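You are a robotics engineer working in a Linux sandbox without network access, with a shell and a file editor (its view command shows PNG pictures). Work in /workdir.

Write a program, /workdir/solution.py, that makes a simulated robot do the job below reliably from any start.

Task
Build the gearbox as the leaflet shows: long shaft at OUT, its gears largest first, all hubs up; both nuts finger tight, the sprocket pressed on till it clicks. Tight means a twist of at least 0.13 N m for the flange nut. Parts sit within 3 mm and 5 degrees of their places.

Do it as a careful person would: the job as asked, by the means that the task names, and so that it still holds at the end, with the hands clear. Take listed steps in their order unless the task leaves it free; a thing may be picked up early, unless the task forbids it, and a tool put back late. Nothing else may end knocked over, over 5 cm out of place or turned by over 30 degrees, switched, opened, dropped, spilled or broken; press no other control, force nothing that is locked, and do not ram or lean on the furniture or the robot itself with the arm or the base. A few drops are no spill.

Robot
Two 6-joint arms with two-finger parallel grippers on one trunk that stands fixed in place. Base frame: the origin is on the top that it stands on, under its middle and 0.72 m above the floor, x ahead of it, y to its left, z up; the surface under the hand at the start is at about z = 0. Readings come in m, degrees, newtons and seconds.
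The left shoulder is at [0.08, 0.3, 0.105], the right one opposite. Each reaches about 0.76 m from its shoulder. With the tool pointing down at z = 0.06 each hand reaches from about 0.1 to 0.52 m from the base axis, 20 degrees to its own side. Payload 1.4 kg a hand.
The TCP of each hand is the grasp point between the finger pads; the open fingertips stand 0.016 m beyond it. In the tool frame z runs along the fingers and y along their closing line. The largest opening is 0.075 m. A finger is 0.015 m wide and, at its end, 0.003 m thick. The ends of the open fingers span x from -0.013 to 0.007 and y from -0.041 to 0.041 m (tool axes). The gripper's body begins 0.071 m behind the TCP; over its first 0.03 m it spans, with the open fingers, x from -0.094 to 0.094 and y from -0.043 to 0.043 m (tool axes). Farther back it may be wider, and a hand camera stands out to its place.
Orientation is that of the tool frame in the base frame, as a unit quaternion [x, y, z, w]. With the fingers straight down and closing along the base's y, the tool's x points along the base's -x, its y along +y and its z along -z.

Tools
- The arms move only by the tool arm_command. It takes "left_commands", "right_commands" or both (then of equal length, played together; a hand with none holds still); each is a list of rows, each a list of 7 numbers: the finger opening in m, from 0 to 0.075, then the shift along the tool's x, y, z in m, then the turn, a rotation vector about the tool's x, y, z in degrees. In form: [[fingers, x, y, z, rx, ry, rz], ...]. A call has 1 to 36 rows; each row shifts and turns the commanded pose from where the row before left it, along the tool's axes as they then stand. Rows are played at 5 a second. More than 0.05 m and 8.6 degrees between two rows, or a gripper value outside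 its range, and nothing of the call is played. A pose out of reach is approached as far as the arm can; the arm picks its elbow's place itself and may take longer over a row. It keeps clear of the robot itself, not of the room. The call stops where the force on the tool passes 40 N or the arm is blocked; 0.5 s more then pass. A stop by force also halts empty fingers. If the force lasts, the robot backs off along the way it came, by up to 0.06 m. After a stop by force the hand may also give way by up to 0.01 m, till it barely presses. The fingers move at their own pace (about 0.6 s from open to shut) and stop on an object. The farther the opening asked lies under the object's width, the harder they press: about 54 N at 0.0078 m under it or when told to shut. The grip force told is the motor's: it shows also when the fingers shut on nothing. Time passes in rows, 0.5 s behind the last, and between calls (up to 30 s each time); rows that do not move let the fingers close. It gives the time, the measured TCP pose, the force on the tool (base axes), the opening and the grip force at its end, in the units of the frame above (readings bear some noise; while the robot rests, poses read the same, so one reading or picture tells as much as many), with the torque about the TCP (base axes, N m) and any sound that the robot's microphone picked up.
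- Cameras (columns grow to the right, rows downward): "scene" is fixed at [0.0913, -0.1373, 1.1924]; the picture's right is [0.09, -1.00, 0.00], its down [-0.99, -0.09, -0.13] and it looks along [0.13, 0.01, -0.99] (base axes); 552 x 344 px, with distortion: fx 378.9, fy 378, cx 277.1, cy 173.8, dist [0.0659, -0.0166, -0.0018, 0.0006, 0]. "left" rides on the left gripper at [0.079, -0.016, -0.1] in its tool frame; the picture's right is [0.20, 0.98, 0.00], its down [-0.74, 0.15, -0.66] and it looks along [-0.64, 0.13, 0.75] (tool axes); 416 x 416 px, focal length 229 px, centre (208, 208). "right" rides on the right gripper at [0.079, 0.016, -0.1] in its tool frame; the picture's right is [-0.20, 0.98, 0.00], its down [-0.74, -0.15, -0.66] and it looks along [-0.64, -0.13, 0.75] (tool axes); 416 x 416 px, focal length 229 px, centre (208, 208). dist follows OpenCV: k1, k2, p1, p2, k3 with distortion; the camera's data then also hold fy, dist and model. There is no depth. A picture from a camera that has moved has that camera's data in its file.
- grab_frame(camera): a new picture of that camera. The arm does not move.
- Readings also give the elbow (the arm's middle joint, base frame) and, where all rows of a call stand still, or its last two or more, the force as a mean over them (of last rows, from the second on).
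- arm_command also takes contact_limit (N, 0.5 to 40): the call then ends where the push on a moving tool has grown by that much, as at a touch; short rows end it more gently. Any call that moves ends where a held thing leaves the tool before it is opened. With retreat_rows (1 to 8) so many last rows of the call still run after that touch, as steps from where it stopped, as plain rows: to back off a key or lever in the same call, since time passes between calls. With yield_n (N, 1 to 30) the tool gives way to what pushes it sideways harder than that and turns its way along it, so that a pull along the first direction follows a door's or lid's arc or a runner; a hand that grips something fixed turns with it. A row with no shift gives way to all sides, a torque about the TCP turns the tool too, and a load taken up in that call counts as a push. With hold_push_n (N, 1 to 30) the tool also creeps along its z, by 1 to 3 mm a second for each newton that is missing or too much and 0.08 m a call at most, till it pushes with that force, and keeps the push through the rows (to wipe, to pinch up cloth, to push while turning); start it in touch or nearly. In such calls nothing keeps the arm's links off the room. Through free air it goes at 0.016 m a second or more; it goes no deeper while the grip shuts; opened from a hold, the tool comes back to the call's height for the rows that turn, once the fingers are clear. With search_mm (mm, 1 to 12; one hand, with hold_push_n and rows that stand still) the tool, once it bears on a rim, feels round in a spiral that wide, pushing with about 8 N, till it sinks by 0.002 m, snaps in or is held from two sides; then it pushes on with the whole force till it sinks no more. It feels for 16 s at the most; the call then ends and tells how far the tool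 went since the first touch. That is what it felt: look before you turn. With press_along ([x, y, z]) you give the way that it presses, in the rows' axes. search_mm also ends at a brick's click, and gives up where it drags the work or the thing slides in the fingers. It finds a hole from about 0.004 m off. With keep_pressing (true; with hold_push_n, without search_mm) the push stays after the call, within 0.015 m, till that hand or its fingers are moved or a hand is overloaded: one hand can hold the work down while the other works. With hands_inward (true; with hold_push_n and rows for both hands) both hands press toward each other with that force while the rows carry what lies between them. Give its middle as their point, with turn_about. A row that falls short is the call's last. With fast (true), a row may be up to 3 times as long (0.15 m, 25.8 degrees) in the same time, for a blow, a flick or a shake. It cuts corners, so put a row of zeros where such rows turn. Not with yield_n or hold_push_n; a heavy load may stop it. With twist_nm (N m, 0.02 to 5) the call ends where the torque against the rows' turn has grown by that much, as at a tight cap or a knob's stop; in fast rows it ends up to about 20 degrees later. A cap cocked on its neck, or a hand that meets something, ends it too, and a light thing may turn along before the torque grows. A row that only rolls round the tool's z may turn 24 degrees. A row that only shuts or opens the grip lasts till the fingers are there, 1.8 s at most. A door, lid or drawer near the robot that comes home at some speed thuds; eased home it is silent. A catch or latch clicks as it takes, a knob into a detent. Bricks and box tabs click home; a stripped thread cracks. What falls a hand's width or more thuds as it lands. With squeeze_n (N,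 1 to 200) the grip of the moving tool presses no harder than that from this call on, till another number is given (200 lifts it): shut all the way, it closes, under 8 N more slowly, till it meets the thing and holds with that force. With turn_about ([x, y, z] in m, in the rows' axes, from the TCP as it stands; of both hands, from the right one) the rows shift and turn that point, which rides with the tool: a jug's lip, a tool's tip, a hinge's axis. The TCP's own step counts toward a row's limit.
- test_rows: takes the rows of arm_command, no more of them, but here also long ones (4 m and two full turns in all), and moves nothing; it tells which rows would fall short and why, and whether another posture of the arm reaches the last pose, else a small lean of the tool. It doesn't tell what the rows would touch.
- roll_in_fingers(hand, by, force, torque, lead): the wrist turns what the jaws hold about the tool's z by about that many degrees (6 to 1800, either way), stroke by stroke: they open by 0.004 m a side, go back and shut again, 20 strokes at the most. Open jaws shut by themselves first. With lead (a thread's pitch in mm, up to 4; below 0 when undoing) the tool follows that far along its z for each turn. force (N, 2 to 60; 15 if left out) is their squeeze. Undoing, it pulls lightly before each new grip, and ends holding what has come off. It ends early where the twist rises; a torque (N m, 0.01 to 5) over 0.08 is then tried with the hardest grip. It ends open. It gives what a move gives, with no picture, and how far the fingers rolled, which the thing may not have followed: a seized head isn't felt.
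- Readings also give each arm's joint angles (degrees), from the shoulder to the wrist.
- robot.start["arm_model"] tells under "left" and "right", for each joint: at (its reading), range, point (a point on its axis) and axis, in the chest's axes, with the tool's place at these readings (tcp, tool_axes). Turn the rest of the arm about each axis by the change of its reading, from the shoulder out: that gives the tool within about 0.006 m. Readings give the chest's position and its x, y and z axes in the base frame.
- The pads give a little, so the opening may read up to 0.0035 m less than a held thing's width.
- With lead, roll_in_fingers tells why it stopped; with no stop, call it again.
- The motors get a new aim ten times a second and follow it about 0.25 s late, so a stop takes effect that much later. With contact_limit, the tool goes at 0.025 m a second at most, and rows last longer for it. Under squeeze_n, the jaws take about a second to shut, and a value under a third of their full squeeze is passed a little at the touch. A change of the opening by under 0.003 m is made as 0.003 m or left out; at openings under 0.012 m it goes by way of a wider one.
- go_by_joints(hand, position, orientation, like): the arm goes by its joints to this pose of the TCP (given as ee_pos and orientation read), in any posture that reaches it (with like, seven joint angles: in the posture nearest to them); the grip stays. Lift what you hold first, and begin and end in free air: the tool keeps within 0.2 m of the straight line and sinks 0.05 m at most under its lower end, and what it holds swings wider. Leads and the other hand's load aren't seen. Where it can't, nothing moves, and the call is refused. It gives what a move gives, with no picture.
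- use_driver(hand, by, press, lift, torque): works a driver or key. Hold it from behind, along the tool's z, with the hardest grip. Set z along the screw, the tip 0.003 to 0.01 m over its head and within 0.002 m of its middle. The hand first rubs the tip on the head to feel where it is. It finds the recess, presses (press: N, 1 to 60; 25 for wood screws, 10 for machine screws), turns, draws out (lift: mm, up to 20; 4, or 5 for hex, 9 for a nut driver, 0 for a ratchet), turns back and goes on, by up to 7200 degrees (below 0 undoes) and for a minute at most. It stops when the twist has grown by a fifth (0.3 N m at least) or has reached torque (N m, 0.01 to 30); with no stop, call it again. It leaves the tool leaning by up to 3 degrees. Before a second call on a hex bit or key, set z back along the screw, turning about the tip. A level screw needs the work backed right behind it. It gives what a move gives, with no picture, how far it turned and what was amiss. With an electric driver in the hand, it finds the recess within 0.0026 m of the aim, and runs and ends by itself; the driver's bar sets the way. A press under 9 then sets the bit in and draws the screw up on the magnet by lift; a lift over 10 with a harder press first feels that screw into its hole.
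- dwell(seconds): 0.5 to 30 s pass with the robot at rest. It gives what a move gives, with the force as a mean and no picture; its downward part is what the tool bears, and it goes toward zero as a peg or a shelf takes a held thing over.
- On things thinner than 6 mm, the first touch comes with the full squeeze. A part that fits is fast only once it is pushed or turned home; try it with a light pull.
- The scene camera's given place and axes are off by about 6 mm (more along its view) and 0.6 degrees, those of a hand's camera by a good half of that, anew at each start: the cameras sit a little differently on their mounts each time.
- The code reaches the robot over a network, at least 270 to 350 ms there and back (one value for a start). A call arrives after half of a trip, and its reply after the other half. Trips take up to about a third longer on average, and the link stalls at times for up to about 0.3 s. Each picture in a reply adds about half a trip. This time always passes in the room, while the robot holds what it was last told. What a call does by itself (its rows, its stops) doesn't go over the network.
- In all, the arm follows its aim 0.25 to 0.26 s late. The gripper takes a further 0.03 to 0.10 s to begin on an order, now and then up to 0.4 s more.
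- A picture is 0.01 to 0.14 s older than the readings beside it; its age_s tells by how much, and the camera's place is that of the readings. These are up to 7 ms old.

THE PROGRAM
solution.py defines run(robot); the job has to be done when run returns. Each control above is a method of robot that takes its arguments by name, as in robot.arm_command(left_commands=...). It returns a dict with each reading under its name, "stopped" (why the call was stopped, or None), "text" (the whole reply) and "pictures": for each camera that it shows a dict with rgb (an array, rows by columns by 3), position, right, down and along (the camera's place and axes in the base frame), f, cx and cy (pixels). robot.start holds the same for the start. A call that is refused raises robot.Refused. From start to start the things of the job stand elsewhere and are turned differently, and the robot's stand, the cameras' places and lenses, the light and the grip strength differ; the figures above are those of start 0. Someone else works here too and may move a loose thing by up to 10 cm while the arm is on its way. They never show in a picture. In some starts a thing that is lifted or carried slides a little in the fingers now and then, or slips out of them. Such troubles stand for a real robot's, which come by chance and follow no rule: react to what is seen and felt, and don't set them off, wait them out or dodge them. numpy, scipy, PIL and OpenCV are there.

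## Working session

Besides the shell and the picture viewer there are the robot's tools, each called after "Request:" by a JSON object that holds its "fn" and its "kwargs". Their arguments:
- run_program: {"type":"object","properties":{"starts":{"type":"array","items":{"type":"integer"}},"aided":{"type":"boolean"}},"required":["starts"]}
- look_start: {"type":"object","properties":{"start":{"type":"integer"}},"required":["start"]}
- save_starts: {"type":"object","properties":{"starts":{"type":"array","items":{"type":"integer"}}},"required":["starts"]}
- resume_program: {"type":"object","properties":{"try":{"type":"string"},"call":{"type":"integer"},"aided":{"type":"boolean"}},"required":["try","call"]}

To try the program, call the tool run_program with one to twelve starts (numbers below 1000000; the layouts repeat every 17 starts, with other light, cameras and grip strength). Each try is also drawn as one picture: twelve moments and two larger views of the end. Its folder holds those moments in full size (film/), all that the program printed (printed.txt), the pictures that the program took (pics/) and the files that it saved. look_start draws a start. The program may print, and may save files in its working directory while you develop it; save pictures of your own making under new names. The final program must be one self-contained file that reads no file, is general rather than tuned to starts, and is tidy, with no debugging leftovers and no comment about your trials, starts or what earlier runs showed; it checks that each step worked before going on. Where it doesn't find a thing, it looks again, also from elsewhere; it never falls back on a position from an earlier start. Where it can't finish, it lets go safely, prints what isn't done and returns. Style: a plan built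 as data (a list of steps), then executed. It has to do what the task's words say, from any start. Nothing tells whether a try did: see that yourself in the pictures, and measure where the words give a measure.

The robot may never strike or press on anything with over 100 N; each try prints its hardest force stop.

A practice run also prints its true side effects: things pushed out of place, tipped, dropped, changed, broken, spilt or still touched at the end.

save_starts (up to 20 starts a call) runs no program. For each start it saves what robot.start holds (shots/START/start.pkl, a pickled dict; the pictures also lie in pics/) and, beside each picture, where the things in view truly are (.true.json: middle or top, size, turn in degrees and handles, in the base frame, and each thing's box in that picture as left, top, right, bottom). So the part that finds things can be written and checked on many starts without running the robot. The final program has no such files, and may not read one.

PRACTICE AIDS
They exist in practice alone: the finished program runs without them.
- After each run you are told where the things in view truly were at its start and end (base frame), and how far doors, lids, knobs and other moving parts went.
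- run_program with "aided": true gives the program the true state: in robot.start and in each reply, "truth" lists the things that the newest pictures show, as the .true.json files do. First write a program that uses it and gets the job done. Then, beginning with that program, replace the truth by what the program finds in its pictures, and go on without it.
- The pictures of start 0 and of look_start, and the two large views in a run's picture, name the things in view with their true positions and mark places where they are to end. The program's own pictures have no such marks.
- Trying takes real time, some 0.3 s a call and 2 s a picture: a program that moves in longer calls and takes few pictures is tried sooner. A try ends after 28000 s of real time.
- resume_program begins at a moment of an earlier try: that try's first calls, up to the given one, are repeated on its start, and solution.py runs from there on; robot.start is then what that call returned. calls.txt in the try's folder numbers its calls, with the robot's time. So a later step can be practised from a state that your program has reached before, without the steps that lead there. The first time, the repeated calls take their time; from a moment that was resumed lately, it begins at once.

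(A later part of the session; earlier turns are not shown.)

```bash
cd /workdir && cat src/d_belief.py src/e_arm.py
```

```text
# -------------------------------------------------------------------- belief

class Belief:
    """The Kalman filter. Its members keep their own estimates and get a slot in the covariance."""

    SIZE = 216

    def __init__(self):
        self.spread = np.zeros((self.SIZE, self.SIZE))
        self.members = []

    def enrol(self, member, sigmas):
        first = self.members[-1].slot.stop if self.members else 0
        member.slot = slice(first, first + len(sigmas))
        self.members.append(member)
        self.reset(member, sigmas)

    def reset(self, member, sigmas):
        self.fade(member.slot, 0.0)
        self.loosen(member.slot, sigmas)

    def fade(self, slot, kept):
        self.spread[slot] *= np.reshape(kept, (-1, 1))
        self.spread[:, slot] *= kept

    def loosen(self, slot, sigmas):
        self.spread[slot, slot] += np.diag(np.square(sigmas))

    def update(self, slope, noise, information, target):
        """Takes in a measurement of slope @ state + noise, given in information form."""
        shared = self.spread @ slope.T
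        gain = shared @ np.linalg.inv(np.eye(len(slope)) + information @ (slope @ shared + noise))
        change = gain @ target
        self.spread -= gain @ information @ shared.T
        self.spread = (self.spread + self.spread.T) / 2
        for member in self.members:
            member.correct(change[member.slot])


def sigmas_of(lean, yaw, across, up):
    """Standard deviations of an upright thing's twist, from degrees and mm."""
    return np.array([lean * DEG, lean * DEG, yaw * DEG, across * MM, across * MM, up * MM])


class Body:
    """Something with an uncertain pose in its parent's frame; with no parent, in the base frame."""

    def __init__(self, belief, local, sigmas, parent=None):
        self.belief, self.local, self.parent = belief, local, parent
        belief.enrol(self, sigmas)

    @property
    def pose(self):
        return self.parent.pose @ self.local if self.parent else self.local

    @property
    def position(self):
        return self.pose[:3, 3]

    def correct(self, change):
        self.local = twisted(self.local, change)

    def slope(self):
        """The derivative of its twist in the base frame by the filter's state."""
        if not self.parent:
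            return np.eye(6, Belief.SIZE, self.slot.start)
        outer = self.parent.pose
        slope = lever(outer[:3, :3] @ self.local[:3, 3]) @ self.parent.slope()
        slope[:, self.slot] = both_parts(outer[:3, :3])
        return slope

    def slope_against(self, other):
        return self.slope() - lever(self.position - other.pose[:3, 3]) @ other.slope()

    def doubt_against(self, other):
        """The standard deviation of its level position as seen from the other."""
        slope = self.slope_against(other)[3:5]
        return np.sqrt(np.linalg.eigvalsh(slope @ self.belief.spread @ slope.T)[-1])

    def put(self, parent, local, sigmas):
        self.parent, self.local = parent, local
        self.belief.reset(self, sigmas)


class Thing(Body):
    def __init__(self, belief, kind):
        super().__init__(belief, np.eye(4), np.zeros(6))
        self.kind, self.shape = kind, SHAPES[kind]
        self.known = self.dropped = self.fallen = False

    def put(self, parent, local, sigmas):
        super().put(parent, local, sigmas)
        self.known = True

    @property
    def leaning(self):
        return lean_of(self.pose) > 20 * DEG

    @property
    def may_have_fallen(self):
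        return self.shape.fallen and (self.dropped or self.shape.slender)

    def solids(self):
        """Its cylinders in the base frame."""
        if self.leaning:
            points = carry(self.pose, self.shape.rims)
            return np.c_[points[:, :2], np.full(len(points), 3 * MM), points[:, 2] - 3 * MM, points[:, 2] + 3 * MM]
        solids = np.reshape(self.shape.solids, (-1, 5)) * MM
        middles = carry(self.pose, np.c_[solids[:, :2], solids[:, 3:].mean(1)])
        halves = (solids[:, 4] - solids[:, 3]) / 2
        return np.c_[middles[:, :2], solids[:, 2], middles[:, 2] - halves, middles[:, 2] + halves]


class Hand:
    """Where a tool truly is. Each joint errs by an offset, a give under load, a scale and a drift."""

    OFFSET = np.array([2.5, 2.5, 2.5, 2.5, 2.5, 2.5]) * DEG
    GIVE = np.array([0.0, 0.15, 0.3, 0.5, 0.5, 0.0]) * DEG
    SCALE = np.array([0.6, 0.6, 0.6, 0.6, 0.6, 0.6]) * DEG
    DRIFT = np.array([0.2, 0.15, 0.15, 0.25, 0.25, 0.25]) * DEG

    def __init__(self, belief, start, side):
        self.belief, self.side, self.linkage = belief, side, Linkage(start, side)
        self.errors = np.zeros((4, 6))
        belief.enrol(self, np.r_[self.OFFSET, self.GIVE, self.SCALE, self.DRIFT])
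        self.home = self.joints = self.linkage.from_reading(start[side + "_joint angles"])
        self.width = start[side + "_width"]
        self.mount, self.bias = inverse(self.reading(start)) @ View(start["pictures"][side]).told, np.zeros(3)
        self.camera = Body(belief, self.mount, np.repeat([0.25 * DEG, 3 * MM], 3), self)
        self.read(self.reading(start))

    def reading(self, reply):
        return frame(Rotation.from_quat(reply[self.side + "_orientation"]).as_matrix(), reply[self.side + "_ee_pos"])

    def read_camera(self, view):
        """Takes in the pose that comes with a picture, and learns by how much the readings differ from it."""
        told = view.told @ inverse(self.mount)
        self.bias = self.bias + 0.6 * np.clip((told - self.told)[:3, 3], -0.8 * MM, 0.8 * MM)
        self.read(told)

    def factors(self, joints):
        loads = self.linkage.loads(*self.linkage.forward(joints)[1:])
        return np.array([np.ones(6), loads, joints - self.home, np.ones(6)])

    def read(self, told):
        """Takes in the tool's pose as the motors tell it."""
        joints = self.linkage.solve(told)
        kept = np.exp(-abs(joints - self.joints) / (20 * DEG) - length(joints - self.joints) / (120 * DEG))
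        drift = slice(self.slot.stop - 6, self.slot.stop)
        self.belief.fade(drift, kept)
        self.belief.loosen(drift, self.DRIFT * np.sqrt(1 - kept ** 2))
        self.errors[3] *= kept
        self.told, self.joints, self.now = told, joints, self.factors(joints)
        self.correct(np.zeros(24))

    def correct(self, change):
        self.errors += change.reshape(4, 6)
        self.pose, spots, hinges = self.linkage.forward(self.joints + (self.errors * self.now).sum(0))
        self.by_joints = np.hstack([hinges, np.cross(hinges, spots[6] - spots[:6])]).T

    def slope(self):
        slope = np.zeros((6, Belief.SIZE))
        slope[:, self.slot] = np.tile(self.by_joints, 4) * self.now.ravel()
        return slope

    def joints_for(self, pose):
        """What the joints read when the tool truly has this pose."""
        joints = self.linkage.solve(pose)
        return joints - (self.errors * self.factors(joints - self.errors[0])).sum(0)


# ---------------------------------------------------------------------- arms

OPEN, NEAREST = 0.075, 0.17
PINCH, FINGERTIP = np.array([[1, 0, 10], [2, 0, 15]]) * MM
GUARDED_HAND = np.array([[-61, 0, -70, 60], [84, -18, -118, 32], [-7, 0, -4, 40], [-28, 0, -173, 34], [-12, 20, -67, 46], [-12, -20, -67, 46]]) * MM
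TIP_BEYOND, TIP_HALF = 5 * MM, 6 * MM


def finger_balls():
    """Points on the faces of the shut finger at +y, in mm, with no radius."""
    balls = []
    for z in np.arange(15, -72, -5.0):
        back, inner, outer = (np.interp(-z, -FINGER_Z, table) for table in (FINGER_BACK, FINGER_INNER, FINGER_OUTER))
        back = min(back, -2)
        balls += [(x, y, z, 0) for x in np.linspace(FINGER_FRONT, back, 2 + int((FINGER_FRONT - back) / 9)) for y in (inner, outer)]
        balls += [(FINGER_FRONT, y, z, 0) for y in np.arange(inner + 7, outer - 3, 7)]
    return np.array(balls)


def hull_balls(side, width):
    """Balls (x, y, z, radius) in the tool's frame that stand for fingers, body and camera."""
    finger = FINGER_BALLS + [0, width / MM / 2, 0, 0]
    half, sign = max(43, width / MM / 2 + 30) - 12, 1 if side == "left" else -1
    palm = [(x, y, -83, 12) for x in np.linspace(-82, 4, 8) for y in np.linspace(-half, half, 7)]
    body = [(-44, 0, z, 32) for z in (-110, -135, -160)]
    camera = [(85, -17 * sign, -106, 24)] + [(x, -8 * sign, -125, 14) for x in (0, 20, 40, 60)]
    return np.vstack([finger, finger * [1, -1, 1, 1], palm, body, camera]) * MM


FINGER_BALLS = finger_balls()


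class Arm(Hand):
    """Moves one arm through poses that are given in the true frame."""

    MOST_ROWS = 36

    def __init__(self, robot, belief, side):
        super().__init__(belief, robot.start, side)
        self.robot, self.reply = robot, robot.start
        self.opening, self.held, self.heard = OPEN, None, set()
        self.aim = self.told
        self.foot = self.linkage.base * [1, 1, 0]

    def note(self, reply):
        self.reply, self.width = reply, reply[self.side + "_width"]
        self.heard.update(sound for sound in ("snap", "click") if sound in str(reply.get("heard")))
        self.read(shifted(self.reading(reply), self.bias))

    @property
    def force(self):
        return np.array(self.reply[self.side + "_contact_force"])

    def slack(self, pose):
        return self.linkage.slack(self.linkage.solve(pose) - self.errors[0])

    def still(self, count=1):
        return [[self.opening, 0, 0, 0, 0, 0, 0]] * count

    def rows(self, poses, step):
        """The rows that take the aim through these poses."""
        rows = []
        for pose in poses:
            goal = self.linkage.forward(self.joints_for(pose))[0]
            twist = twist_between(self.aim, goal)
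            for following in between(self.aim, goal, int(max(length(twist[3:]) / step, length(twist[:3]) / (8.4 * DEG))) + 1):
                change = inverse(self.aim) @ following
                rows.append([self.opening, *change[:3, 3].tolist(), *(turn_vector(change[:3, :3]) / DEG).tolist()])
                self.aim = following
        return rows

    def play(self, rows, **options):
        """Plays the rows; tells why they were cut short, if they were."""
        for first in range(0, len(rows), self.MOST_ROWS):
            self.note(self.robot.arm_command(**{self.side + "_commands": rows[first:first + self.MOST_ROWS]}, **options))
            stop = self.reply["stopped"] or next((key for key in self.reply if "out of reach" in key), None)
            if stop:
                self.aim = self.told
                return stop
        return None

    def follow(self, poses, step=0.045, rest=1):
        stop = self.play(self.rows(poses, step) + self.still(rest))
        if stop:
            raise Trouble(f"the {self.side} arm was stopped: {stop}")

    def miss(self, pose):
        """How far the tool is from a pose, with a degree counting as a millimetre."""
        twist = twist_between(self.pose, pose)
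        return max(length(twist[3:]), length(twist[:3]) / DEG * MM)

    def learn_trail(self, gain):
        """Allows for the tool coming to rest off its aim."""
        self.aim = twisted(self.aim, gain * twist_between(self.aim, self.told))

    def settle(self, pose, within=1.0 * MM, tries=4):
        """Brings the tool to a pose in free air. The joints stick and slip, so corrections are damped."""
        for _ in range(tries):
            if self.miss(pose) < within:
                break
            gap = twist_between(self.pose, pose)
            self.follow([twisted(pose, -gap * MM / length(gap[3:]) * 2), pose] if length(gap[3:]) > 6 * MM else [pose], 0.015)
            self.learn_trail(0.6)

    def set_opening(self, opening, **options):
        self.opening = float(np.clip(opening, 0, OPEN))
        self.play(self.still(3), **options)

    def lifted(self, pose, height):
        """The pose moved to that height, tilted outward and drawn in no more than the arm needs; it sheers off from the arm's foot."""
        outward = level(heading(pose[:3, 3] - self.foot))
        sheer = max(min(height - pose[2, 3] - 0.02, 0.125 - (pose[:3, 3] - self.foot) @ outward), 0)
        for cost in range(12):
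            for drawn in range(cost // 2 + 1):
                axes = turn(np.cross(outward, Z) * 5 * DEG * (cost - 2 * drawn)) @ pose[:3, :3]
                moved = frame(axes, pose[:3, 3] * [1, 1, 0] + height * Z + (sheer - 0.02 * drawn) * outward)
                if self.slack(moved) > 2.5 * DEG:
                    return moved
        return None

    def eased(self):
        """The present pose, with any joint that stands at its end taken back from it."""
        joints = np.clip(self.joints, self.linkage.limits[:, 0] + 4 * DEG, self.linkage.limits[:, 1] - 4 * DEG)
        return self.linkage.forward(joints + (self.errors * self.now).sum(0))[0] if self.slack(self.pose) < DEG else self.pose

    def drawn_in(self, pose, distance):
        outward = pose[:3, 3] * [1, 1, 0] - self.foot
        return shifted(pose, -np.clip(length(outward) - NEAREST, 0, distance) * level(heading(outward)))

    def limbs(self, joints):
        """Points along the arm: the wrist's motor, the wrist, six on the forearm and eight on the upper arm."""
        _, spots, hinges = self.linkage.forward(joints)
        motor = spots[4] + 0.072 * hinges[4] - 0.025 * np.cross(hinges[4], hinges[3])
        return np.vstack([motor, spots[4], np.linspace(spots[3], spots[2], 6), np.linspace(spots[2], spots[1], 9)[1:]])

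    def balls(self, pose, hull):
        """The hull at a pose, with the wrist and the forearm, in the base frame."""
        limbs = np.c_[self.limbs(self.linkage.solve(pose))[:8], [0.036] + [0.045] * 7]
        return np.vstack([np.c_[carry(pose, hull[:, :3]), hull[:, 3]], limbs])

    def guarded(self, pose):
        """Balls round the hand and the limbs, placed as the robot reads them; it keeps them clear of itself."""
        joints = self.linkage.solve(pose) - self.errors[0]
        hand = carry(self.linkage.forward(joints)[0], GUARDED_HAND[:, :3] * [1, np.sign(self.foot[1]), 1])
        return np.c_[np.vstack([hand, self.limbs(joints)]), np.r_[GUARDED_HAND[:, 3], [0.038] * 2, [0.061] * 6, [0.032] * 8]]

    def poised(self, swing, reach, roll=0.0, tilt=0.0):
        """A pose above all that stands on the bench, or None."""
        return self.lifted(frame(tool_axes(swing + roll, tilt), self.foot + reach * level(swing)), 0.19)
```

```bash
cd /workdir && cat src/f_room.py
```

```text
# ---------------------------------------------------------------------- room

KINDS = ["housing", "rack", "leaflet", "long shaft", "short shaft", "bridge", "sprocket",
         "bearing", "bearing", "nut", "nut", *TEETH]
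MAST = [[0, 0, 0.055, 0, 0.03], [0, 0, 0.048, 0, 0.11]] + [[0.025 - 0.36 * z, 0, 0.036, z - 0.03, z + 0.03] for z in np.arange(0.12, 0.6, 0.05)]
PLINTHS = [[0.06, y, 0.058, 0, 0.17] for y in (-0.3, 0.3)] + [[0.06, y, 0.044, 0, 0.02] for y in (-0.37, -0.23, 0.23, 0.37)]
STAND = np.array(PLINTHS + MAST)
GUARDED_MAST = np.array([[0, 0, 0.027, 0.042]] + [[0.035 - 0.39 * z, 0, z, 0.012] for z in np.arange(0.05, 0.6, 0.025)])
GUARDED_PLINTH = np.array([[0, 0, 0.101, 0.047]] + [[0, y, 0.045, 0.026] for y in np.linspace(-0.072, 0.072, 7)])
LEAFLET_ZONE = 0.13
ON_TABLE = sigmas_of(0.3, 0, 4, 0.3)


def gaps(balls, solids):
    """The least distance between balls and upright cylinders."""
    low, high = balls[:, :2].min(0) - 0.08, balls[:, :2].max(0) + 0.08
    near = ((solids[:, :2] + solids[:, 2:3] > low) & (solids[:, :2] - solids[:, 2:3] < high)).all(1)
    solids = np.float32(solids[near & (solids[:, 4] > (balls[:, 2] - balls[:, 3]).min() - 0.04)])
    if not len(solids):
        return 0.04
    x, y, z, radius = np.float32(balls[balls[:, 2] - balls[:, 3] < solids[:, 4].max() + 0.04]).T[..., None]
    across = np.hypot(x - solids[:, 0], y - solids[:, 1]) - solids[:, 2]
    up = np.maximum(solids[:, 3] - z, z - solids[:, 4])
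    distance = np.hypot(np.maximum(across, 0), np.maximum(up, 0)) + np.minimum(np.maximum(across, up), 0)
    return float((distance - radius).min(initial=0.04))


def apart(balls, others):
    """The least distance between two sets of balls."""
    return (length(balls[:, None, :3] - others[:, :3]) - balls[:, 3:] - others[:, 3]).min()


def heights(points, solids, margin):
    """The top of the highest of these cylinders, widened by a margin, at each point."""
    tops = np.zeros(points.shape[:-1], np.float32)
    for x, y, radius, _, top in solids:
        tops[(length(points[..., :2] - [x, y]) < radius + margin) & (tops < top)] = top
    return tops


class Room:
    """The robot's picture of its workplace: what is where, and how to get about in it."""

    MATCH_NOISE = np.diag(sigmas_of(0.1, 0.1, 0.1, 0.1) ** 2)

    def __init__(self, robot):
        self.robot, self.belief = robot, Belief()
        self.arms = [Arm(robot, self.belief, side) for side in SIDES]
        self.things = [Thing(self.belief, kind) for kind in KINDS]
        self.housing, self.rack, self.leaflet, *self.parts = self.things
        self.rests, self.idle = {}, {arm: GUARDED_PLINTH + [*arm.foot, 0] for arm in self.arms}
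        self.view, self.seen = None, {}

    @property
    def arm(self):
        """The arm that stands nearer to the housing."""
        return min(self.arms, key=lambda arm: length(arm.foot - self.housing.position))

    @property
    def ahead(self):
        return heading(self.housing.pose[:3, 0])

    def other(self, arm):
        return self.arms[arm is self.arms[0]]

    def known(self, *but):
        return [thing for thing in self.things if thing.known and thing not in but]

    def named(self, kind):
        return next(thing for thing in self.things if thing.kind == kind)

    def solids(self, *but):
        return np.vstack([STAND] + [thing.solids() for thing in self.known(*but)])

    # ----- looking

    def weigh(self, slope, outline, least=0.45, window=None):
        """Matches an outline and, if enough of it is found, learns from it."""
        match = outline.match(slope @ self.belief.spread @ slope.T + self.MATCH_NOISE if window is None else np.diag(window ** 2))
        if match is None or match.count < 14:
            return None
        if match.score > least * match.count / (match.count + 10) and match.share > least:
            self.belief.update(slope, self.MATCH_NOISE, match.information, match.target)
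            return True
        return False

    def picture(self, arm):
        view = View(self.robot.grab_frame(camera=arm.side)["pictures"][arm.side])
        arm.read_camera(view)
        view.pose = arm.camera.pose
        if arm.width > 0.02 and not arm.held:
            slope = arm.slope() - lever(arm.pose[:3, 3] - arm.camera.position) @ arm.camera.slope()
            self.weigh(slope, Outline(view, Shape(finger_edges(arm.width / MM)), arm.pose, [], masked=False), 0.6)
            view.pose = arm.camera.pose
        view.hide_gripper(arm.pose, arm.width)
        return view

    def sight(self, arm, view, thing, window=None):
        """Whether the thing is where it is believed to be; None if the view can't tell."""
        view.pose = arm.camera.pose
        view, shape = (view.coarser(thing.shape, thing.pose), thing.shape.lying) if thing.leaning else (view, thing.shape)
        outline = Outline(view, shape, thing.pose, self.solids(thing))
        return self.weigh(thing.slope_against(arm.camera), outline, window=window)

    def look(self, arm, *things):
        """Takes a picture and tells for each of these things whether it shows it."""
        self.view = self.picture(arm)
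        others = [thing for thing in self.known(self.leaflet) if length(thing.position - arm.camera.position) < 0.38]
        self.seen = {thing: self.sight(arm, self.view, thing) for thing in dict.fromkeys([self.housing, *things, *others])}
        self.view.pose = arm.camera.pose
        return [self.seen[thing] for thing in things]

    # ----- getting about

    def leaflet_gaps(self, points):
        """Until the leaflet is found, all behind the housing counts as taken."""
        if not self.leaflet.known:
            return LEAFLET_ZONE - carry(inverse(self.housing.pose), points)[..., 0]
        x, y, z = np.moveaxis(carry(inverse(self.leaflet.pose), points), -1, 0)
        before = z * np.sin(LEAFLET_LEAN) - x * np.cos(LEAFLET_LEAN)
        return np.max([before, abs(y) - LEAFLET_HALF * MM, z - LEAFLET_TALL * MM, x - 0.2], 0)

    def wall_gaps(self, points):
        return BENCH_BACK * MM - carry(inverse(self.housing.pose), points)[..., 0]

    def leeway(self, arm, pose):
        """About how far the robot is from stopping the arm for meeting itself, the stand or the other arm at rest."""
        own = arm.guarded(pose)
        return min(apart(own[:-8], np.vstack([GUARDED_MAST, self.idle[self.other(arm)]])),
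                   apart(own[:len(GUARDED_HAND)], np.vstack([own[-8:], GUARDED_PLINTH + [*arm.foot, 0]])))

    def clearance(self, arm, pose, hull, solids):
        """How near the arm comes to anything at that pose; the fingers may touch the bench."""
        balls = arm.balls(pose, hull)
        middles, radii = balls[:, :3], balls[:, 3]
        return min(gaps(balls[:-3], solids), (middles[:, 2] - radii)[radii > 0.0115].min(), self.leeway(arm, pose) - 0.002,
                   (self.leaflet_gaps(middles) - radii).min() - 0.005, (self.wall_gaps(middles) - radii).min() - 0.025)

    def hull(self, arm):
        """The arm's hull with what it holds."""
        balls = hull_balls(arm.side, max(arm.opening, arm.width))
        if arm.held:
            rims = carry(arm.held.local, arm.held.shape.rims)
            balls = np.vstack([balls, np.c_[rims, np.zeros(len(rims))]])
        return balls

    def column(self, arm, pose, height):
        """Poses straight up from this one, or None if the arm doesn't get that high."""
        count = int(np.ceil((height - pose[2, 3]) / 0.03))
        poses = [pose] + [arm.lifted(pose, z) for z in np.linspace(pose[2, 3], height, max(count, 0) + 1)[1:]]
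        return None if any(pose is None for pose in poses) else poses

    def sweep(self, arm, first, second):
        """Poses between two others, with the joints moving evenly."""
        start, end = arm.linkage.solve(first), arm.linkage.solve(second)
        count = int(max(abs(end - start).max() / (7 * DEG), length(second[:3, 3] - first[:3, 3]) / 0.025)) + 1
        return [arm.linkage.forward(joints)[0] for joints in np.linspace(start, end, count + 1)[1:-1]]

    def route(self, arm, goal):
        """Up, across and down, as low as leaves room; drawn in toward the arm's foot if that is needed."""
        hull, solids = self.hull(arm), self.solids(arm.held)
        best, best_gap = None, -np.inf
        for drawn in (0, 0.05, 0.1, 0.2):
            for height in (0.07, 0.1, 0.13, 0.16, 0.19, 0.22, 0.25, 0.28):
                up, down = self.column(arm, arm.eased(), height), self.column(arm, goal, height)
                if up is None or down is None:
                    break
                inner = [arm.drawn_in(pose, drawn) for pose in (up[-1], down[-1])]
                stops = [up[-1], *(pose for pose in inner if drawn and arm.slack(pose) > 2 * DEG), down[-1]]
                across = [pose for first, second in zip(stops, stops[1:]) for pose in self.sweep(arm, first, second) + [second]][:-1]
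                gap = min((min(self.clearance(arm, pose, hull, solids), carry(pose, hull[:, :3])[:, 2].min() - 0.015)
                           for pose in across), default=1)
                if gap > best_gap:
                    best, best_gap = up[1:] + across + down[::-1], gap
                if gap > 0.022:
                    return best
            if best_gap > 0.012:
                break
        if best_gap < 0.004:
            raise Trouble(f"no free way for the {arm.side} arm")
        return best

    def travel(self, arm, goal):
        stop = arm.play(arm.rows(self.route(arm, goal), 0.045) + arm.still())
        if stop and "out of reach" not in stop:
            raise Trouble(f"the {arm.side} arm was stopped: {stop}")
        if stop:
            arm.follow([arm.eased()] + self.route(arm, goal))
        arm.learn_trail(0.9)
        arm.settle(goal, 5 * MM, 2)

    def choose_rest(self, arm):
        """A pose out to the arm's own side; an arm that stands near the wall is drawn in and stays short of it."""
        side = np.sign(arm.foot[1])
        swing, reach = (side * 85 * DEG, 0.28) if self.wall_gaps(arm.foot) > 0.5 else (self.ahead - side * 50 * DEG, NEAREST)
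        self.rests[arm] = arm.poised(swing, reach, tilt=20 * DEG)
        self.idle[arm] = np.vstack([self.idle[arm], np.maximum(arm.guarded(self.rests[arm]), [-np.inf] * 3 + [0.07])])

    def park(self, arm):
        if arm.miss(self.rests[arm]) > 0.03:
            self.travel(arm, self.rests[arm])
```

```bash
cd /workdir && cat src/g_search.py src/h_rescue.py
```

```text
# -------------------------------------------------------------------- search

PART_KINDS = list(dict.fromkeys(KINDS[3:]))


def window_of(shape):
    """How far a thing may be from where the votes put it."""
    return sigmas_of(0.5, 2 if shape.period >= np.pi else 30 * bool(shape.period), 2, 1)


@dataclass(frozen=True)
class Outlook:
    """A pose of a hand, its camera's view from there, and how well that shows each cell of the bench."""
    arm: Arm
    pose: np.ndarray
    view: View
    quality: np.ndarray


class Scout(Room):
    """Finds the housing, the leaflet and the parts with the hands' cameras."""

    def __init__(self, robot):
        super().__init__(robot)
        self.cells, self.outlooks, self.mistakes = None, [], []

    def draw_in(self, arm, inward=0.0, tilt=10 * DEG):
        """Lifts the hand and draws it toward the arm's foot, which needs no knowledge of the room."""
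        goal = arm.poised(-np.sign(arm.foot[1]) * inward, NEAREST, tilt=tilt)
        up = self.column(arm, arm.pose, 0.19)
        arm.follow(up + self.sweep(arm, up[-1], goal) + [goal])
        arm.learn_trail(0.9)

    def spot_housing(self, arm):
        """Goes through a new picture for the housing, allowing that the camera looks higher or lower than told."""
        view, shape = self.picture(arm), self.housing.shape
        believed, outward = view.pose, level(heading(arm.pose[:3, 3] - arm.foot))
        for pitch in np.array([0, 4, -4]) * DEG:
            view.pose = twisted(believed, np.r_[np.cross(Z, outward) * pitch, 0, 0, 0])
            for _, pose in candidates([Overhead(view, arm.foot + 0.36 * outward, 0.3, 0.004)], shape, 5):
                match = Outline(view, shape, pose, []).match(np.diag(sigmas_of(4, 4, 8, 15) ** 2))
                if match and match.share > 0.65 and match.count > 300:
                    seen = believed @ inverse(view.pose) @ twisted(pose, match.twist)
                    guess = upright(seen[:3, 3] * [1, 1, 0], heading(seen[:3, 0]))
                    half_turn = upright([0, 0, 0], np.pi * (guess[0, 0] < 0))
                    self.housing.put(None, guess @ half_turn, sigmas_of(0.02, 10, 100, 0.1))
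                    information = np.diag(sigmas_of(1, 1, 6, 6) ** -2)
                    self.belief.update(self.housing.slope_against(arm.camera), self.MATCH_NOISE, information,
                                       information @ twist_between(guess, seen))
                    return True
        return False

    def find_housing(self):
        for arm in self.arms:
            self.draw_in(arm, 10 * DEG)
        for tilt, inward, arm in itertools.product((10, 22), (10, 40, -20, 65), self.arms):
            self.draw_in(arm, inward * DEG, tilt * DEG)
            if self.spot_housing(arm):
                return
        raise Trouble("found no housing")

    def find_leaflet(self, views):
        """Goes through views of the housing, with their poses in its frame, for the leaflet behind it."""
        overheads = [Overhead(view, [0.22, 0], 0.45, 0.004) for view in views]
        for score, pose in candidates(overheads, self.leaflet.shape, 20, np.arange(-21, 22, 1.5) * DEG):
            if score > 0.3 and LEAFLET_ZONE < pose[0, 3] < BENCH_BACK * MM:
                return self.leaflet.put(self.housing, pose, np.zeros(6))

    def stand_before(self, arm, back, roll):
        """Takes the hand that far before the housing, rolled by so many degrees, if there is room."""
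        toward = self.housing.position - arm.foot
        pose = arm.poised(heading(toward), max(length(toward) - back, NEAREST), roll * DEG, 10 * DEG)
        if pose is None or self.clearance(arm, pose, self.hull(arm), self.solids()) < 0.015:
            return False
        self.travel(arm, pose)
        return True

    def get_bearings(self, arm, stops):
        """Learns how the arm errs from looks at the housing; gives the views that showed it, in its frame."""
        self.park(self.other(arm))
        views = []
        for stop in stops:
            if self.stand_before(arm, *stop) and self.look(arm, self.housing)[0]:
                views.append(self.view.posed(inverse(self.housing.pose) @ self.view.pose))
                if self.leaflet.known:
                    self.discover(arm)
        return views

    def vacant(self, point, view, *but):
        """Whether a part could stand there, in plain sight."""
        x, y, _ = carry(inverse(self.housing.pose), point) / MM
        sight = np.linspace(point, view.eye, 30)
        return (BENCH_FRONT < x < BENCH_BACK and abs(y) < BENCH_HALF and self.leaflet_gaps(sight).min() > 0.005
                and gaps(np.array([[*point[:2], 0.008, 0]]), self.solids(*but)) > 0.006)

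    def likeness(self, shape, pose, vote):
        """How much the last picture looks like a thing of that shape there."""
        score = vote * self.view.paint_match(shape, pose)
        if shape.teeth and score > 0.2:
            score *= 2 * self.view.teeth_match(shape, pose)
        match = score > 0.2 and Outline(self.view, shape, pose, self.solids(self.rack, *self.parts)).match(np.diag(window_of(shape) ** 2))
        return score * match.share ** 2 if match and match.count >= 14 else 0.0

    def discover(self, arm):
        """Goes through the last picture for parts that are not known to be where it shows them."""
        view, found = self.view, []
        overhead = Overhead(view, view.aim, 0.26, 0.002)
        for kind in PART_KINDS:
            for vote, pose in candidates([overhead], SHAPES[kind], 8):
                pose = shifted(pose, ("shaft" in kind) * RACK_FOOT * MM * Z)
                found.append((self.likeness(SHAPES[kind], pose, vote), kind, pose))
        for score, kind, pose in sorted(found, key=lambda entry: -entry[0]):
            spot = pose[:3, 3]
            rival = max((other for other, name, at in found if name != kind and length(at[:3, 3] - spot) < 0.02), default=0)
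            astray = [part for part in self.parts if part.kind == kind and not self.seen.get(part) and not (part.dropped and "shaft" in kind) and
                      (not part.known or not part.parent and length(part.position - spot) < 0.16)]
            if score > max(0.2, rival + 0.06) and astray:
                if score > rival + 0.3:
                    self.forget_others(kind, spot)
                part = min(astray, key=lambda part: (not part.known or length(part.position - spot) > 0.03, part.known))
                if self.vacant(spot, view, part, *[self.rack] * ("shaft" in kind)) and not (part.dropped and self.distrust(part, pose) < 1):
                    self.adopt(arm, part, pose)
        shafts = self.named("long shaft"), self.named("short shaft")
        if not self.rack.known and all(shaft.known for shaft in shafts):
            first, second = (shaft.position * [1, 1, 0] for shaft in shafts)
            self.rack.put(None, upright((first + second) / 2, heading(second - first) - np.pi / 2), sigmas_of(0.05, 3, 10, 0.2))

    def forget_others(self, kind, spot):
        """Forgets a loose part of another kind that was believed to stand there."""
        for part in self.parts:
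            if part.kind != kind and not part.parent and not part.fallen and length(part.position - spot) < 0.02:
                part.local, part.known = np.eye(4), False

    def adopt(self, arm, part, pose):
        window = window_of(part.shape)
        part.put(None, pose, sigmas_of(0.3, window[2] / DEG, 100, 0.3))
        self.seen[part] = part.known = bool(self.sight(arm, self.view, part, window))
        part.fallen = False
        self.view.pose = arm.camera.pose

    def coverage(self, view, points, solids):
        """How well a view shows a part at each of these points."""
        sight = view.eye - points
        quality = np.clip((0.48 - length(sight)) / 0.12, 0, 1) * np.clip((sight[:, 2] / length(sight) - 0.45) / 0.25, 0, 1)
        for offset in (X, -X, Y, -Y):
            near = np.flatnonzero(quality)
            if len(near):
                quality[near] *= view.shows(view.project(points[near] + 0.03 * offset))
        near = np.flatnonzero(quality)
        quality[near] *= ~hidden_by(points[near], view.eye, solids, -0.008)
        quality[near] *= self.leaflet_gaps(np.linspace(points[near], view.eye, 12)).min(0) > 0.005
        return quality

    def plan_outlooks(self):
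        """Lists the poses from which a hand can look at the bench, with what each would show."""
        grid = itertools.product(range(BENCH_FRONT + 20, BENCH_BACK - 10, 30), range(30 - BENCH_HALF, BENCH_HALF, 30), [10])
        cells, solids = carry(self.housing.pose, np.array(list(grid)) * MM), self.solids(*self.parts)
        self.cells = np.array([cell for cell in cells if self.leaflet_gaps(cell) > 0.02 and gaps(np.array([[*cell, 0]]), solids) > 0.01])
        for arm in self.arms:
            blank, hull = View(self.robot.start["pictures"][arm.side]).posed(arm.camera.pose), hull_balls(arm.side, OPEN)
            blank.hide_gripper(arm.pose, OPEN)
            for swing, reach, roll in itertools.product(np.arange(-130, 131, 15) * DEG, np.arange(0.18, 0.55, 0.07), np.arange(-90, 91, 45) * DEG):
                pose = arm.poised(swing, reach, roll)
                if pose is not None and self.clearance(arm, pose, hull, solids) > 0.03:
                    view = blank.posed(pose @ arm.camera.local)
                    self.outlooks.append(Outlook(arm, pose, view, self.coverage(view, self.cells, solids)))

    def effort(self, outlook):
        arm, other = outlook.arm, self.other(outlook.arm)
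        twist = twist_between(arm.pose, outlook.pose)
        return 1 + length(twist[:3]) / 5 + length(twist[3:]) + (other.miss(self.rests[other]) > 0.03) / 2

    def look_from(self, outlook):
        """Goes there and looks for parts; tells whether it got there."""
        arm = outlook.arm
        try:
            self.park(self.other(arm))
            arm.opening = OPEN
            self.travel(arm, outlook.pose)
        except Trouble:
            return False
        self.look(arm)
        self.discover(arm)
        return True

    def relief(self, part, grid):
        """The least and the most height at which a fallen part could rest on each cell."""
        solids = np.vstack([thing.solids() for thing in self.known(part, self.leaflet)])
        broad = solids[(solids[:, 2] > 0.015) | (solids[:, 4] < 0.04)] + [0, 0, 0, 0, 0.01]
        tops = heights(grid, self.solids(part, self.rack), -4 * MM) + np.float32(self.leaflet_gaps(grid + 0.02 * Z) < -0.005)
        return tops, heights(grid, broad, 4 * MM)

    def misplace(self, part):
        """Notes that a part is not as it was believed to be."""
        part.known = False
        self.mistakes.append((part, part.pose))

    def distrust(self, part, pose):
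        """A factor for a find that has proved wrong before, or that is the other shaft."""
        poses = [wrong for thing, wrong in self.mistakes if thing is part and part.dropped]
        poses += 3 * [other.pose for other in self.parts if other is not part and other.shape.slender and part.shape.slender]
        return 0.8 ** sum(length((wrong - pose)[:2, 3]) < 0.02 and wrong[:3, 2] @ pose[:3, 2] > 0.9 for wrong in poses)

    def inspect(self, part, point):
        """Looks at a place from three sides for a part that may lie any way up."""
        solids, shape, views, eyes = self.solids(part), part.shape.lying, [], []
        spots = point * [1, 1, 0] + np.array(list(itertools.product(*[np.arange(-2, 3) * 0.02] * 2, [0.02])))
        spots[:, 2] += heights(spots, solids, 0.008)
        worths = [self.coverage(outlook.view, spots, solids).mean() / self.effort(outlook) ** 0.3 for outlook in self.outlooks]
        while len(views) < 3 and len(eyes) < 6 and not part.known:
            apart = [min([1, *(length(outlook.view.eye - eye) / 0.15 for eye in eyes)]) for outlook in self.outlooks]
            outlook = self.outlooks[np.argmax(np.multiply(worths, apart))]
            eyes.append(outlook.view.eye)
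            if self.look_from(outlook):
                views.append(self.view)
        if part.known or not views or not part.may_have_fallen:
            return
        overheads = [Overhead(view, point, 0.09 + shape.tall / 2, 2 * MM + shape.tall / 150) for view in views]
        found = []
        for vote, pose in fallen_candidates(overheads, shape, *self.relief(part, overheads[0].grid), 24):
            if fallen_paint(views, shape, pose) > 0.1:
                likeness, pose = fit_fallen(views, shape, pose, solids)
                found.append((vote * likeness * self.distrust(part, pose), pose))
        score, pose = max(found, key=lambda entry: entry[0], default=(0, None))
        if score > 0.2:
            if part.kind == "bearing" and pose[2, 2] < 0:
                pose = pose @ frame(DOWN, shape.tall * Z)
            rest = bedded(shape, pose)
            part.put(None, *((pose, sigmas_of(4, 4, 4, 3)) if rest is None else (rest, sigmas_of(1, 4, 4, 0.7))))
            part.dropped, part.fallen = True, part.leaning or not shape.slender

    def hunches(self, part):
        """Places in the last picture that look somewhat like the part, upright or fallen."""
        view, shape = self.view, part.shape.lying
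        if not part.may_have_fallen:
            found = candidates([Overhead(view, view.aim, 0.26, 0.002)], shape, 2)
            return [pose[:3, 3] for vote, pose in found if vote > 0.28 and self.vacant(pose[:3, 3], view)]
        overhead = Overhead(view, view.aim, 0.26, 3 * MM)
        tops, supports = self.relief(part, overhead.grid)
        found = fallen_candidates([overhead], shape, tops, 0 * supports, 12)
        return [shape.middle(pose) for vote, pose in found if vote * fallen_paint([view], shape, pose) > 0.5
                and self.vacant(shape.middle(pose) * [1, 1, 0], view)]

    def survey_bench(self, chances, looks):
        """Looks again and again where the chances left are best; yields after each look."""
        outlooks = list(self.outlooks)
        for _ in range(looks):
            outlook = outlooks.pop(int(np.argmax([chances @ outlook.quality / self.effort(outlook) for outlook in outlooks])))
            if self.look_from(outlook):
                chances = chances * (1 - 0.9 * self.coverage(self.view, self.cells, self.solids(*self.parts)))
                yield

    def search(self, part, around=None):
        """Looks for a part where it was lost, at what looks like it on the bench, and in the housing."""
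        inspected, chances = [], np.ones(len(self.cells))

        def follow_up(points):
            for point in points:
                if not part.known and all(length((point - other)[:2]) > 0.05 for other in inspected):
                    inspected.append(point)
                    self.inspect(part, point)
            return part.known

        if around is not None:
            chances = np.exp(-length(self.cells - around * [1, 1, 0]) / 0.1)
            if follow_up([around] + [self.housing.position] * int(length((around - self.housing.position)[:2]) < 0.14)):
                return
        for _ in self.survey_bench(chances, 22):
            if part.known or len(inspected) < 8 and follow_up(self.hunches(part)[:2]):
                return
        follow_up(carry(self.housing.pose, np.array([[0, 0, 0], [0.08, 0.07, 0], [0.08, -0.07, 0]])))

    def survey(self):
        self.find_housing()
        for arm in self.arms:
            self.choose_rest(arm)
        for stops in (((0.12, 0), (0.06, 0), (0.04, 25), (0.06, -25)), ((0.15, 15), (0.15, -15), (0.02, 40), (0.02, -40))):
            views = self.get_bearings(self.arm, stops)
            if len(views) > 1:
                self.find_leaflet(views)
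            if self.leaflet.known:
                break
        else:
            raise Trouble("the hand's camera does not show the housing with a leaflet behind it")
        self.get_bearings(self.other(self.arm), ((0.2, 0), (0.17, 25), (0.2, -25)))
        self.plan_outlooks()
        for _ in self.survey_bench(np.ones(len(self.cells)), 16):
            if all(part.known for part in self.parts):
                break


# -------------------------------------------------------------- fallen parts


def holds_on(thing):
    """The tool's poses in a part's own frame, each with a cost and the part's width there.

    A hub is taken where it is in reach, else the body; a shaft is stood up most easily by its upper end.
    """
    shape = thing.shape
    (_, _, radius, foot, top), hub = shape.solids[0], shape.solids[-1]
    stations = [(max((foot + top) / 2, 3), 0)] + [(top - 30, -12 * DEG)] * shape.slender
    for spin, tilt in itertools.product(ALL_ROUND, np.arange(-180, 180, 4) * DEG):
        if hub[2] < radius and -50 * DEG < tilt < 95 * DEG:
            yield abs(tilt), grasp_pose(thing.kind, 0 * Z, spin, tilt), GRIPS[thing.kind].width
        else:
            axes = tool_axes(spin, tilt)
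            yield from ((abs(tilt) + cost, frame(axes, height * MM * Z - axes @ PINCH), 2 * radius * MM) for height, cost in stations)


def squeeze_cost(gap):
    return 60 * max(4 * MM - gap, 0) + 250 * max(-gap, 0) if gap > -4 * MM else np.inf


class Rescuer(Handler):
    """Picks up a part that lies any way up."""

    def fallen_grasp(self, thing):
        """The arm, hold and opening that point the fingers most nearly toward the part's foot; in a tight spot they may brush past."""
        solids = np.vstack([self.solids(thing), np.c_[carry(self.housing.pose, SEATS_AND_RIBS[:, :3] * [1, 1, 0])[:, :2], SEATS_AND_RIBS[:, 2:]]])
        options, best, least = [], None, np.inf
        for cost, hold, width in holds_on(thing):
            pose = thing.pose @ hold
            options += [(cost + abs(pose[2, 1]) + self.misgiving(arm, thing.position, yaw_of(pose)) / 6 + 0.05 * (arm is not self.arm),
                         arm, pose, width) for arm in self.arms if pose[2, 2] < -0.55 and abs(pose[2, 1]) < 0.55]
        for cost, arm, pose, width in sorted(options, key=lambda option: option[0]):
            for spare, lift in itertools.product((WIDE_SPARE, CLOSE_FIT, 5 * MM), (0, 2.5 * MM)) if cost < least and arm.slack(pose) > 0 else ():
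                opening = min(width + spare, OPEN)
                hull = hull_balls(arm.side, opening)
                rise = max(shortfall(pose, hull), lift)
                raised, price = shifted(pose, rise * Z), cost + 50 * rise + 20 * (WIDE_SPARE - spare)
                if rise < 3.5 * MM and price + squeeze_cost(self.clearance(arm, raised, hull, solids)) < least:
                    price += squeeze_cost(self.room_behind(arm, raised, hull, solids))
                    if price < least:
                        best, least = (arm, inverse(thing.pose) @ raised, opening), price
        return best

    def pick_fallen(self, thing):
        """Takes the part; gives the arm that holds it."""
        grasp = self.fallen_grasp(thing)
        if not grasp:
            self.misplace(thing)
            raise Trouble(f"found no way to take the fallen {thing.kind}")
        arm, hold, opening = grasp
        axes, hull = (thing.pose @ hold)[:3, :3], hull_balls(arm.side, opening)

        def goal(distance=0.0):
            pose = frame(axes, carry(thing.pose @ hold, PINCH) - axes @ PINCH)
            return backed(shifted(pose, shortfall(pose, hull) * Z), distance)

        self.park(self.other(arm))
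        self.failures.append((arm, thing.position, yaw_of(goal())))
        arm.opening = opening
        self.travel(arm, goal(WAY_OUT[-1]))
        self.confirm(arm, thing, hidden=True)
        arm.settle(goal(0.03), 1.5 * MM, 2)
        self.confirm(arm, thing, hidden=True)
        arm.settle(goal(), 1.2 * MM, 5)
        self.shut_on(arm, thing, lambda width: width > EMPTY)
        self.failures.pop()
        seen = inverse(arm.pose) @ thing.pose
        axes = tool_axes(0, tilt_against(seen)).T
        thing.put(arm, frame(axes, thing.shape.middle(seen) * [1, 0, 1] - axes[:, 2] * thing.shape.tall / 2), sigmas_of(3, 3, 1.5, 1.5))
        return arm
```

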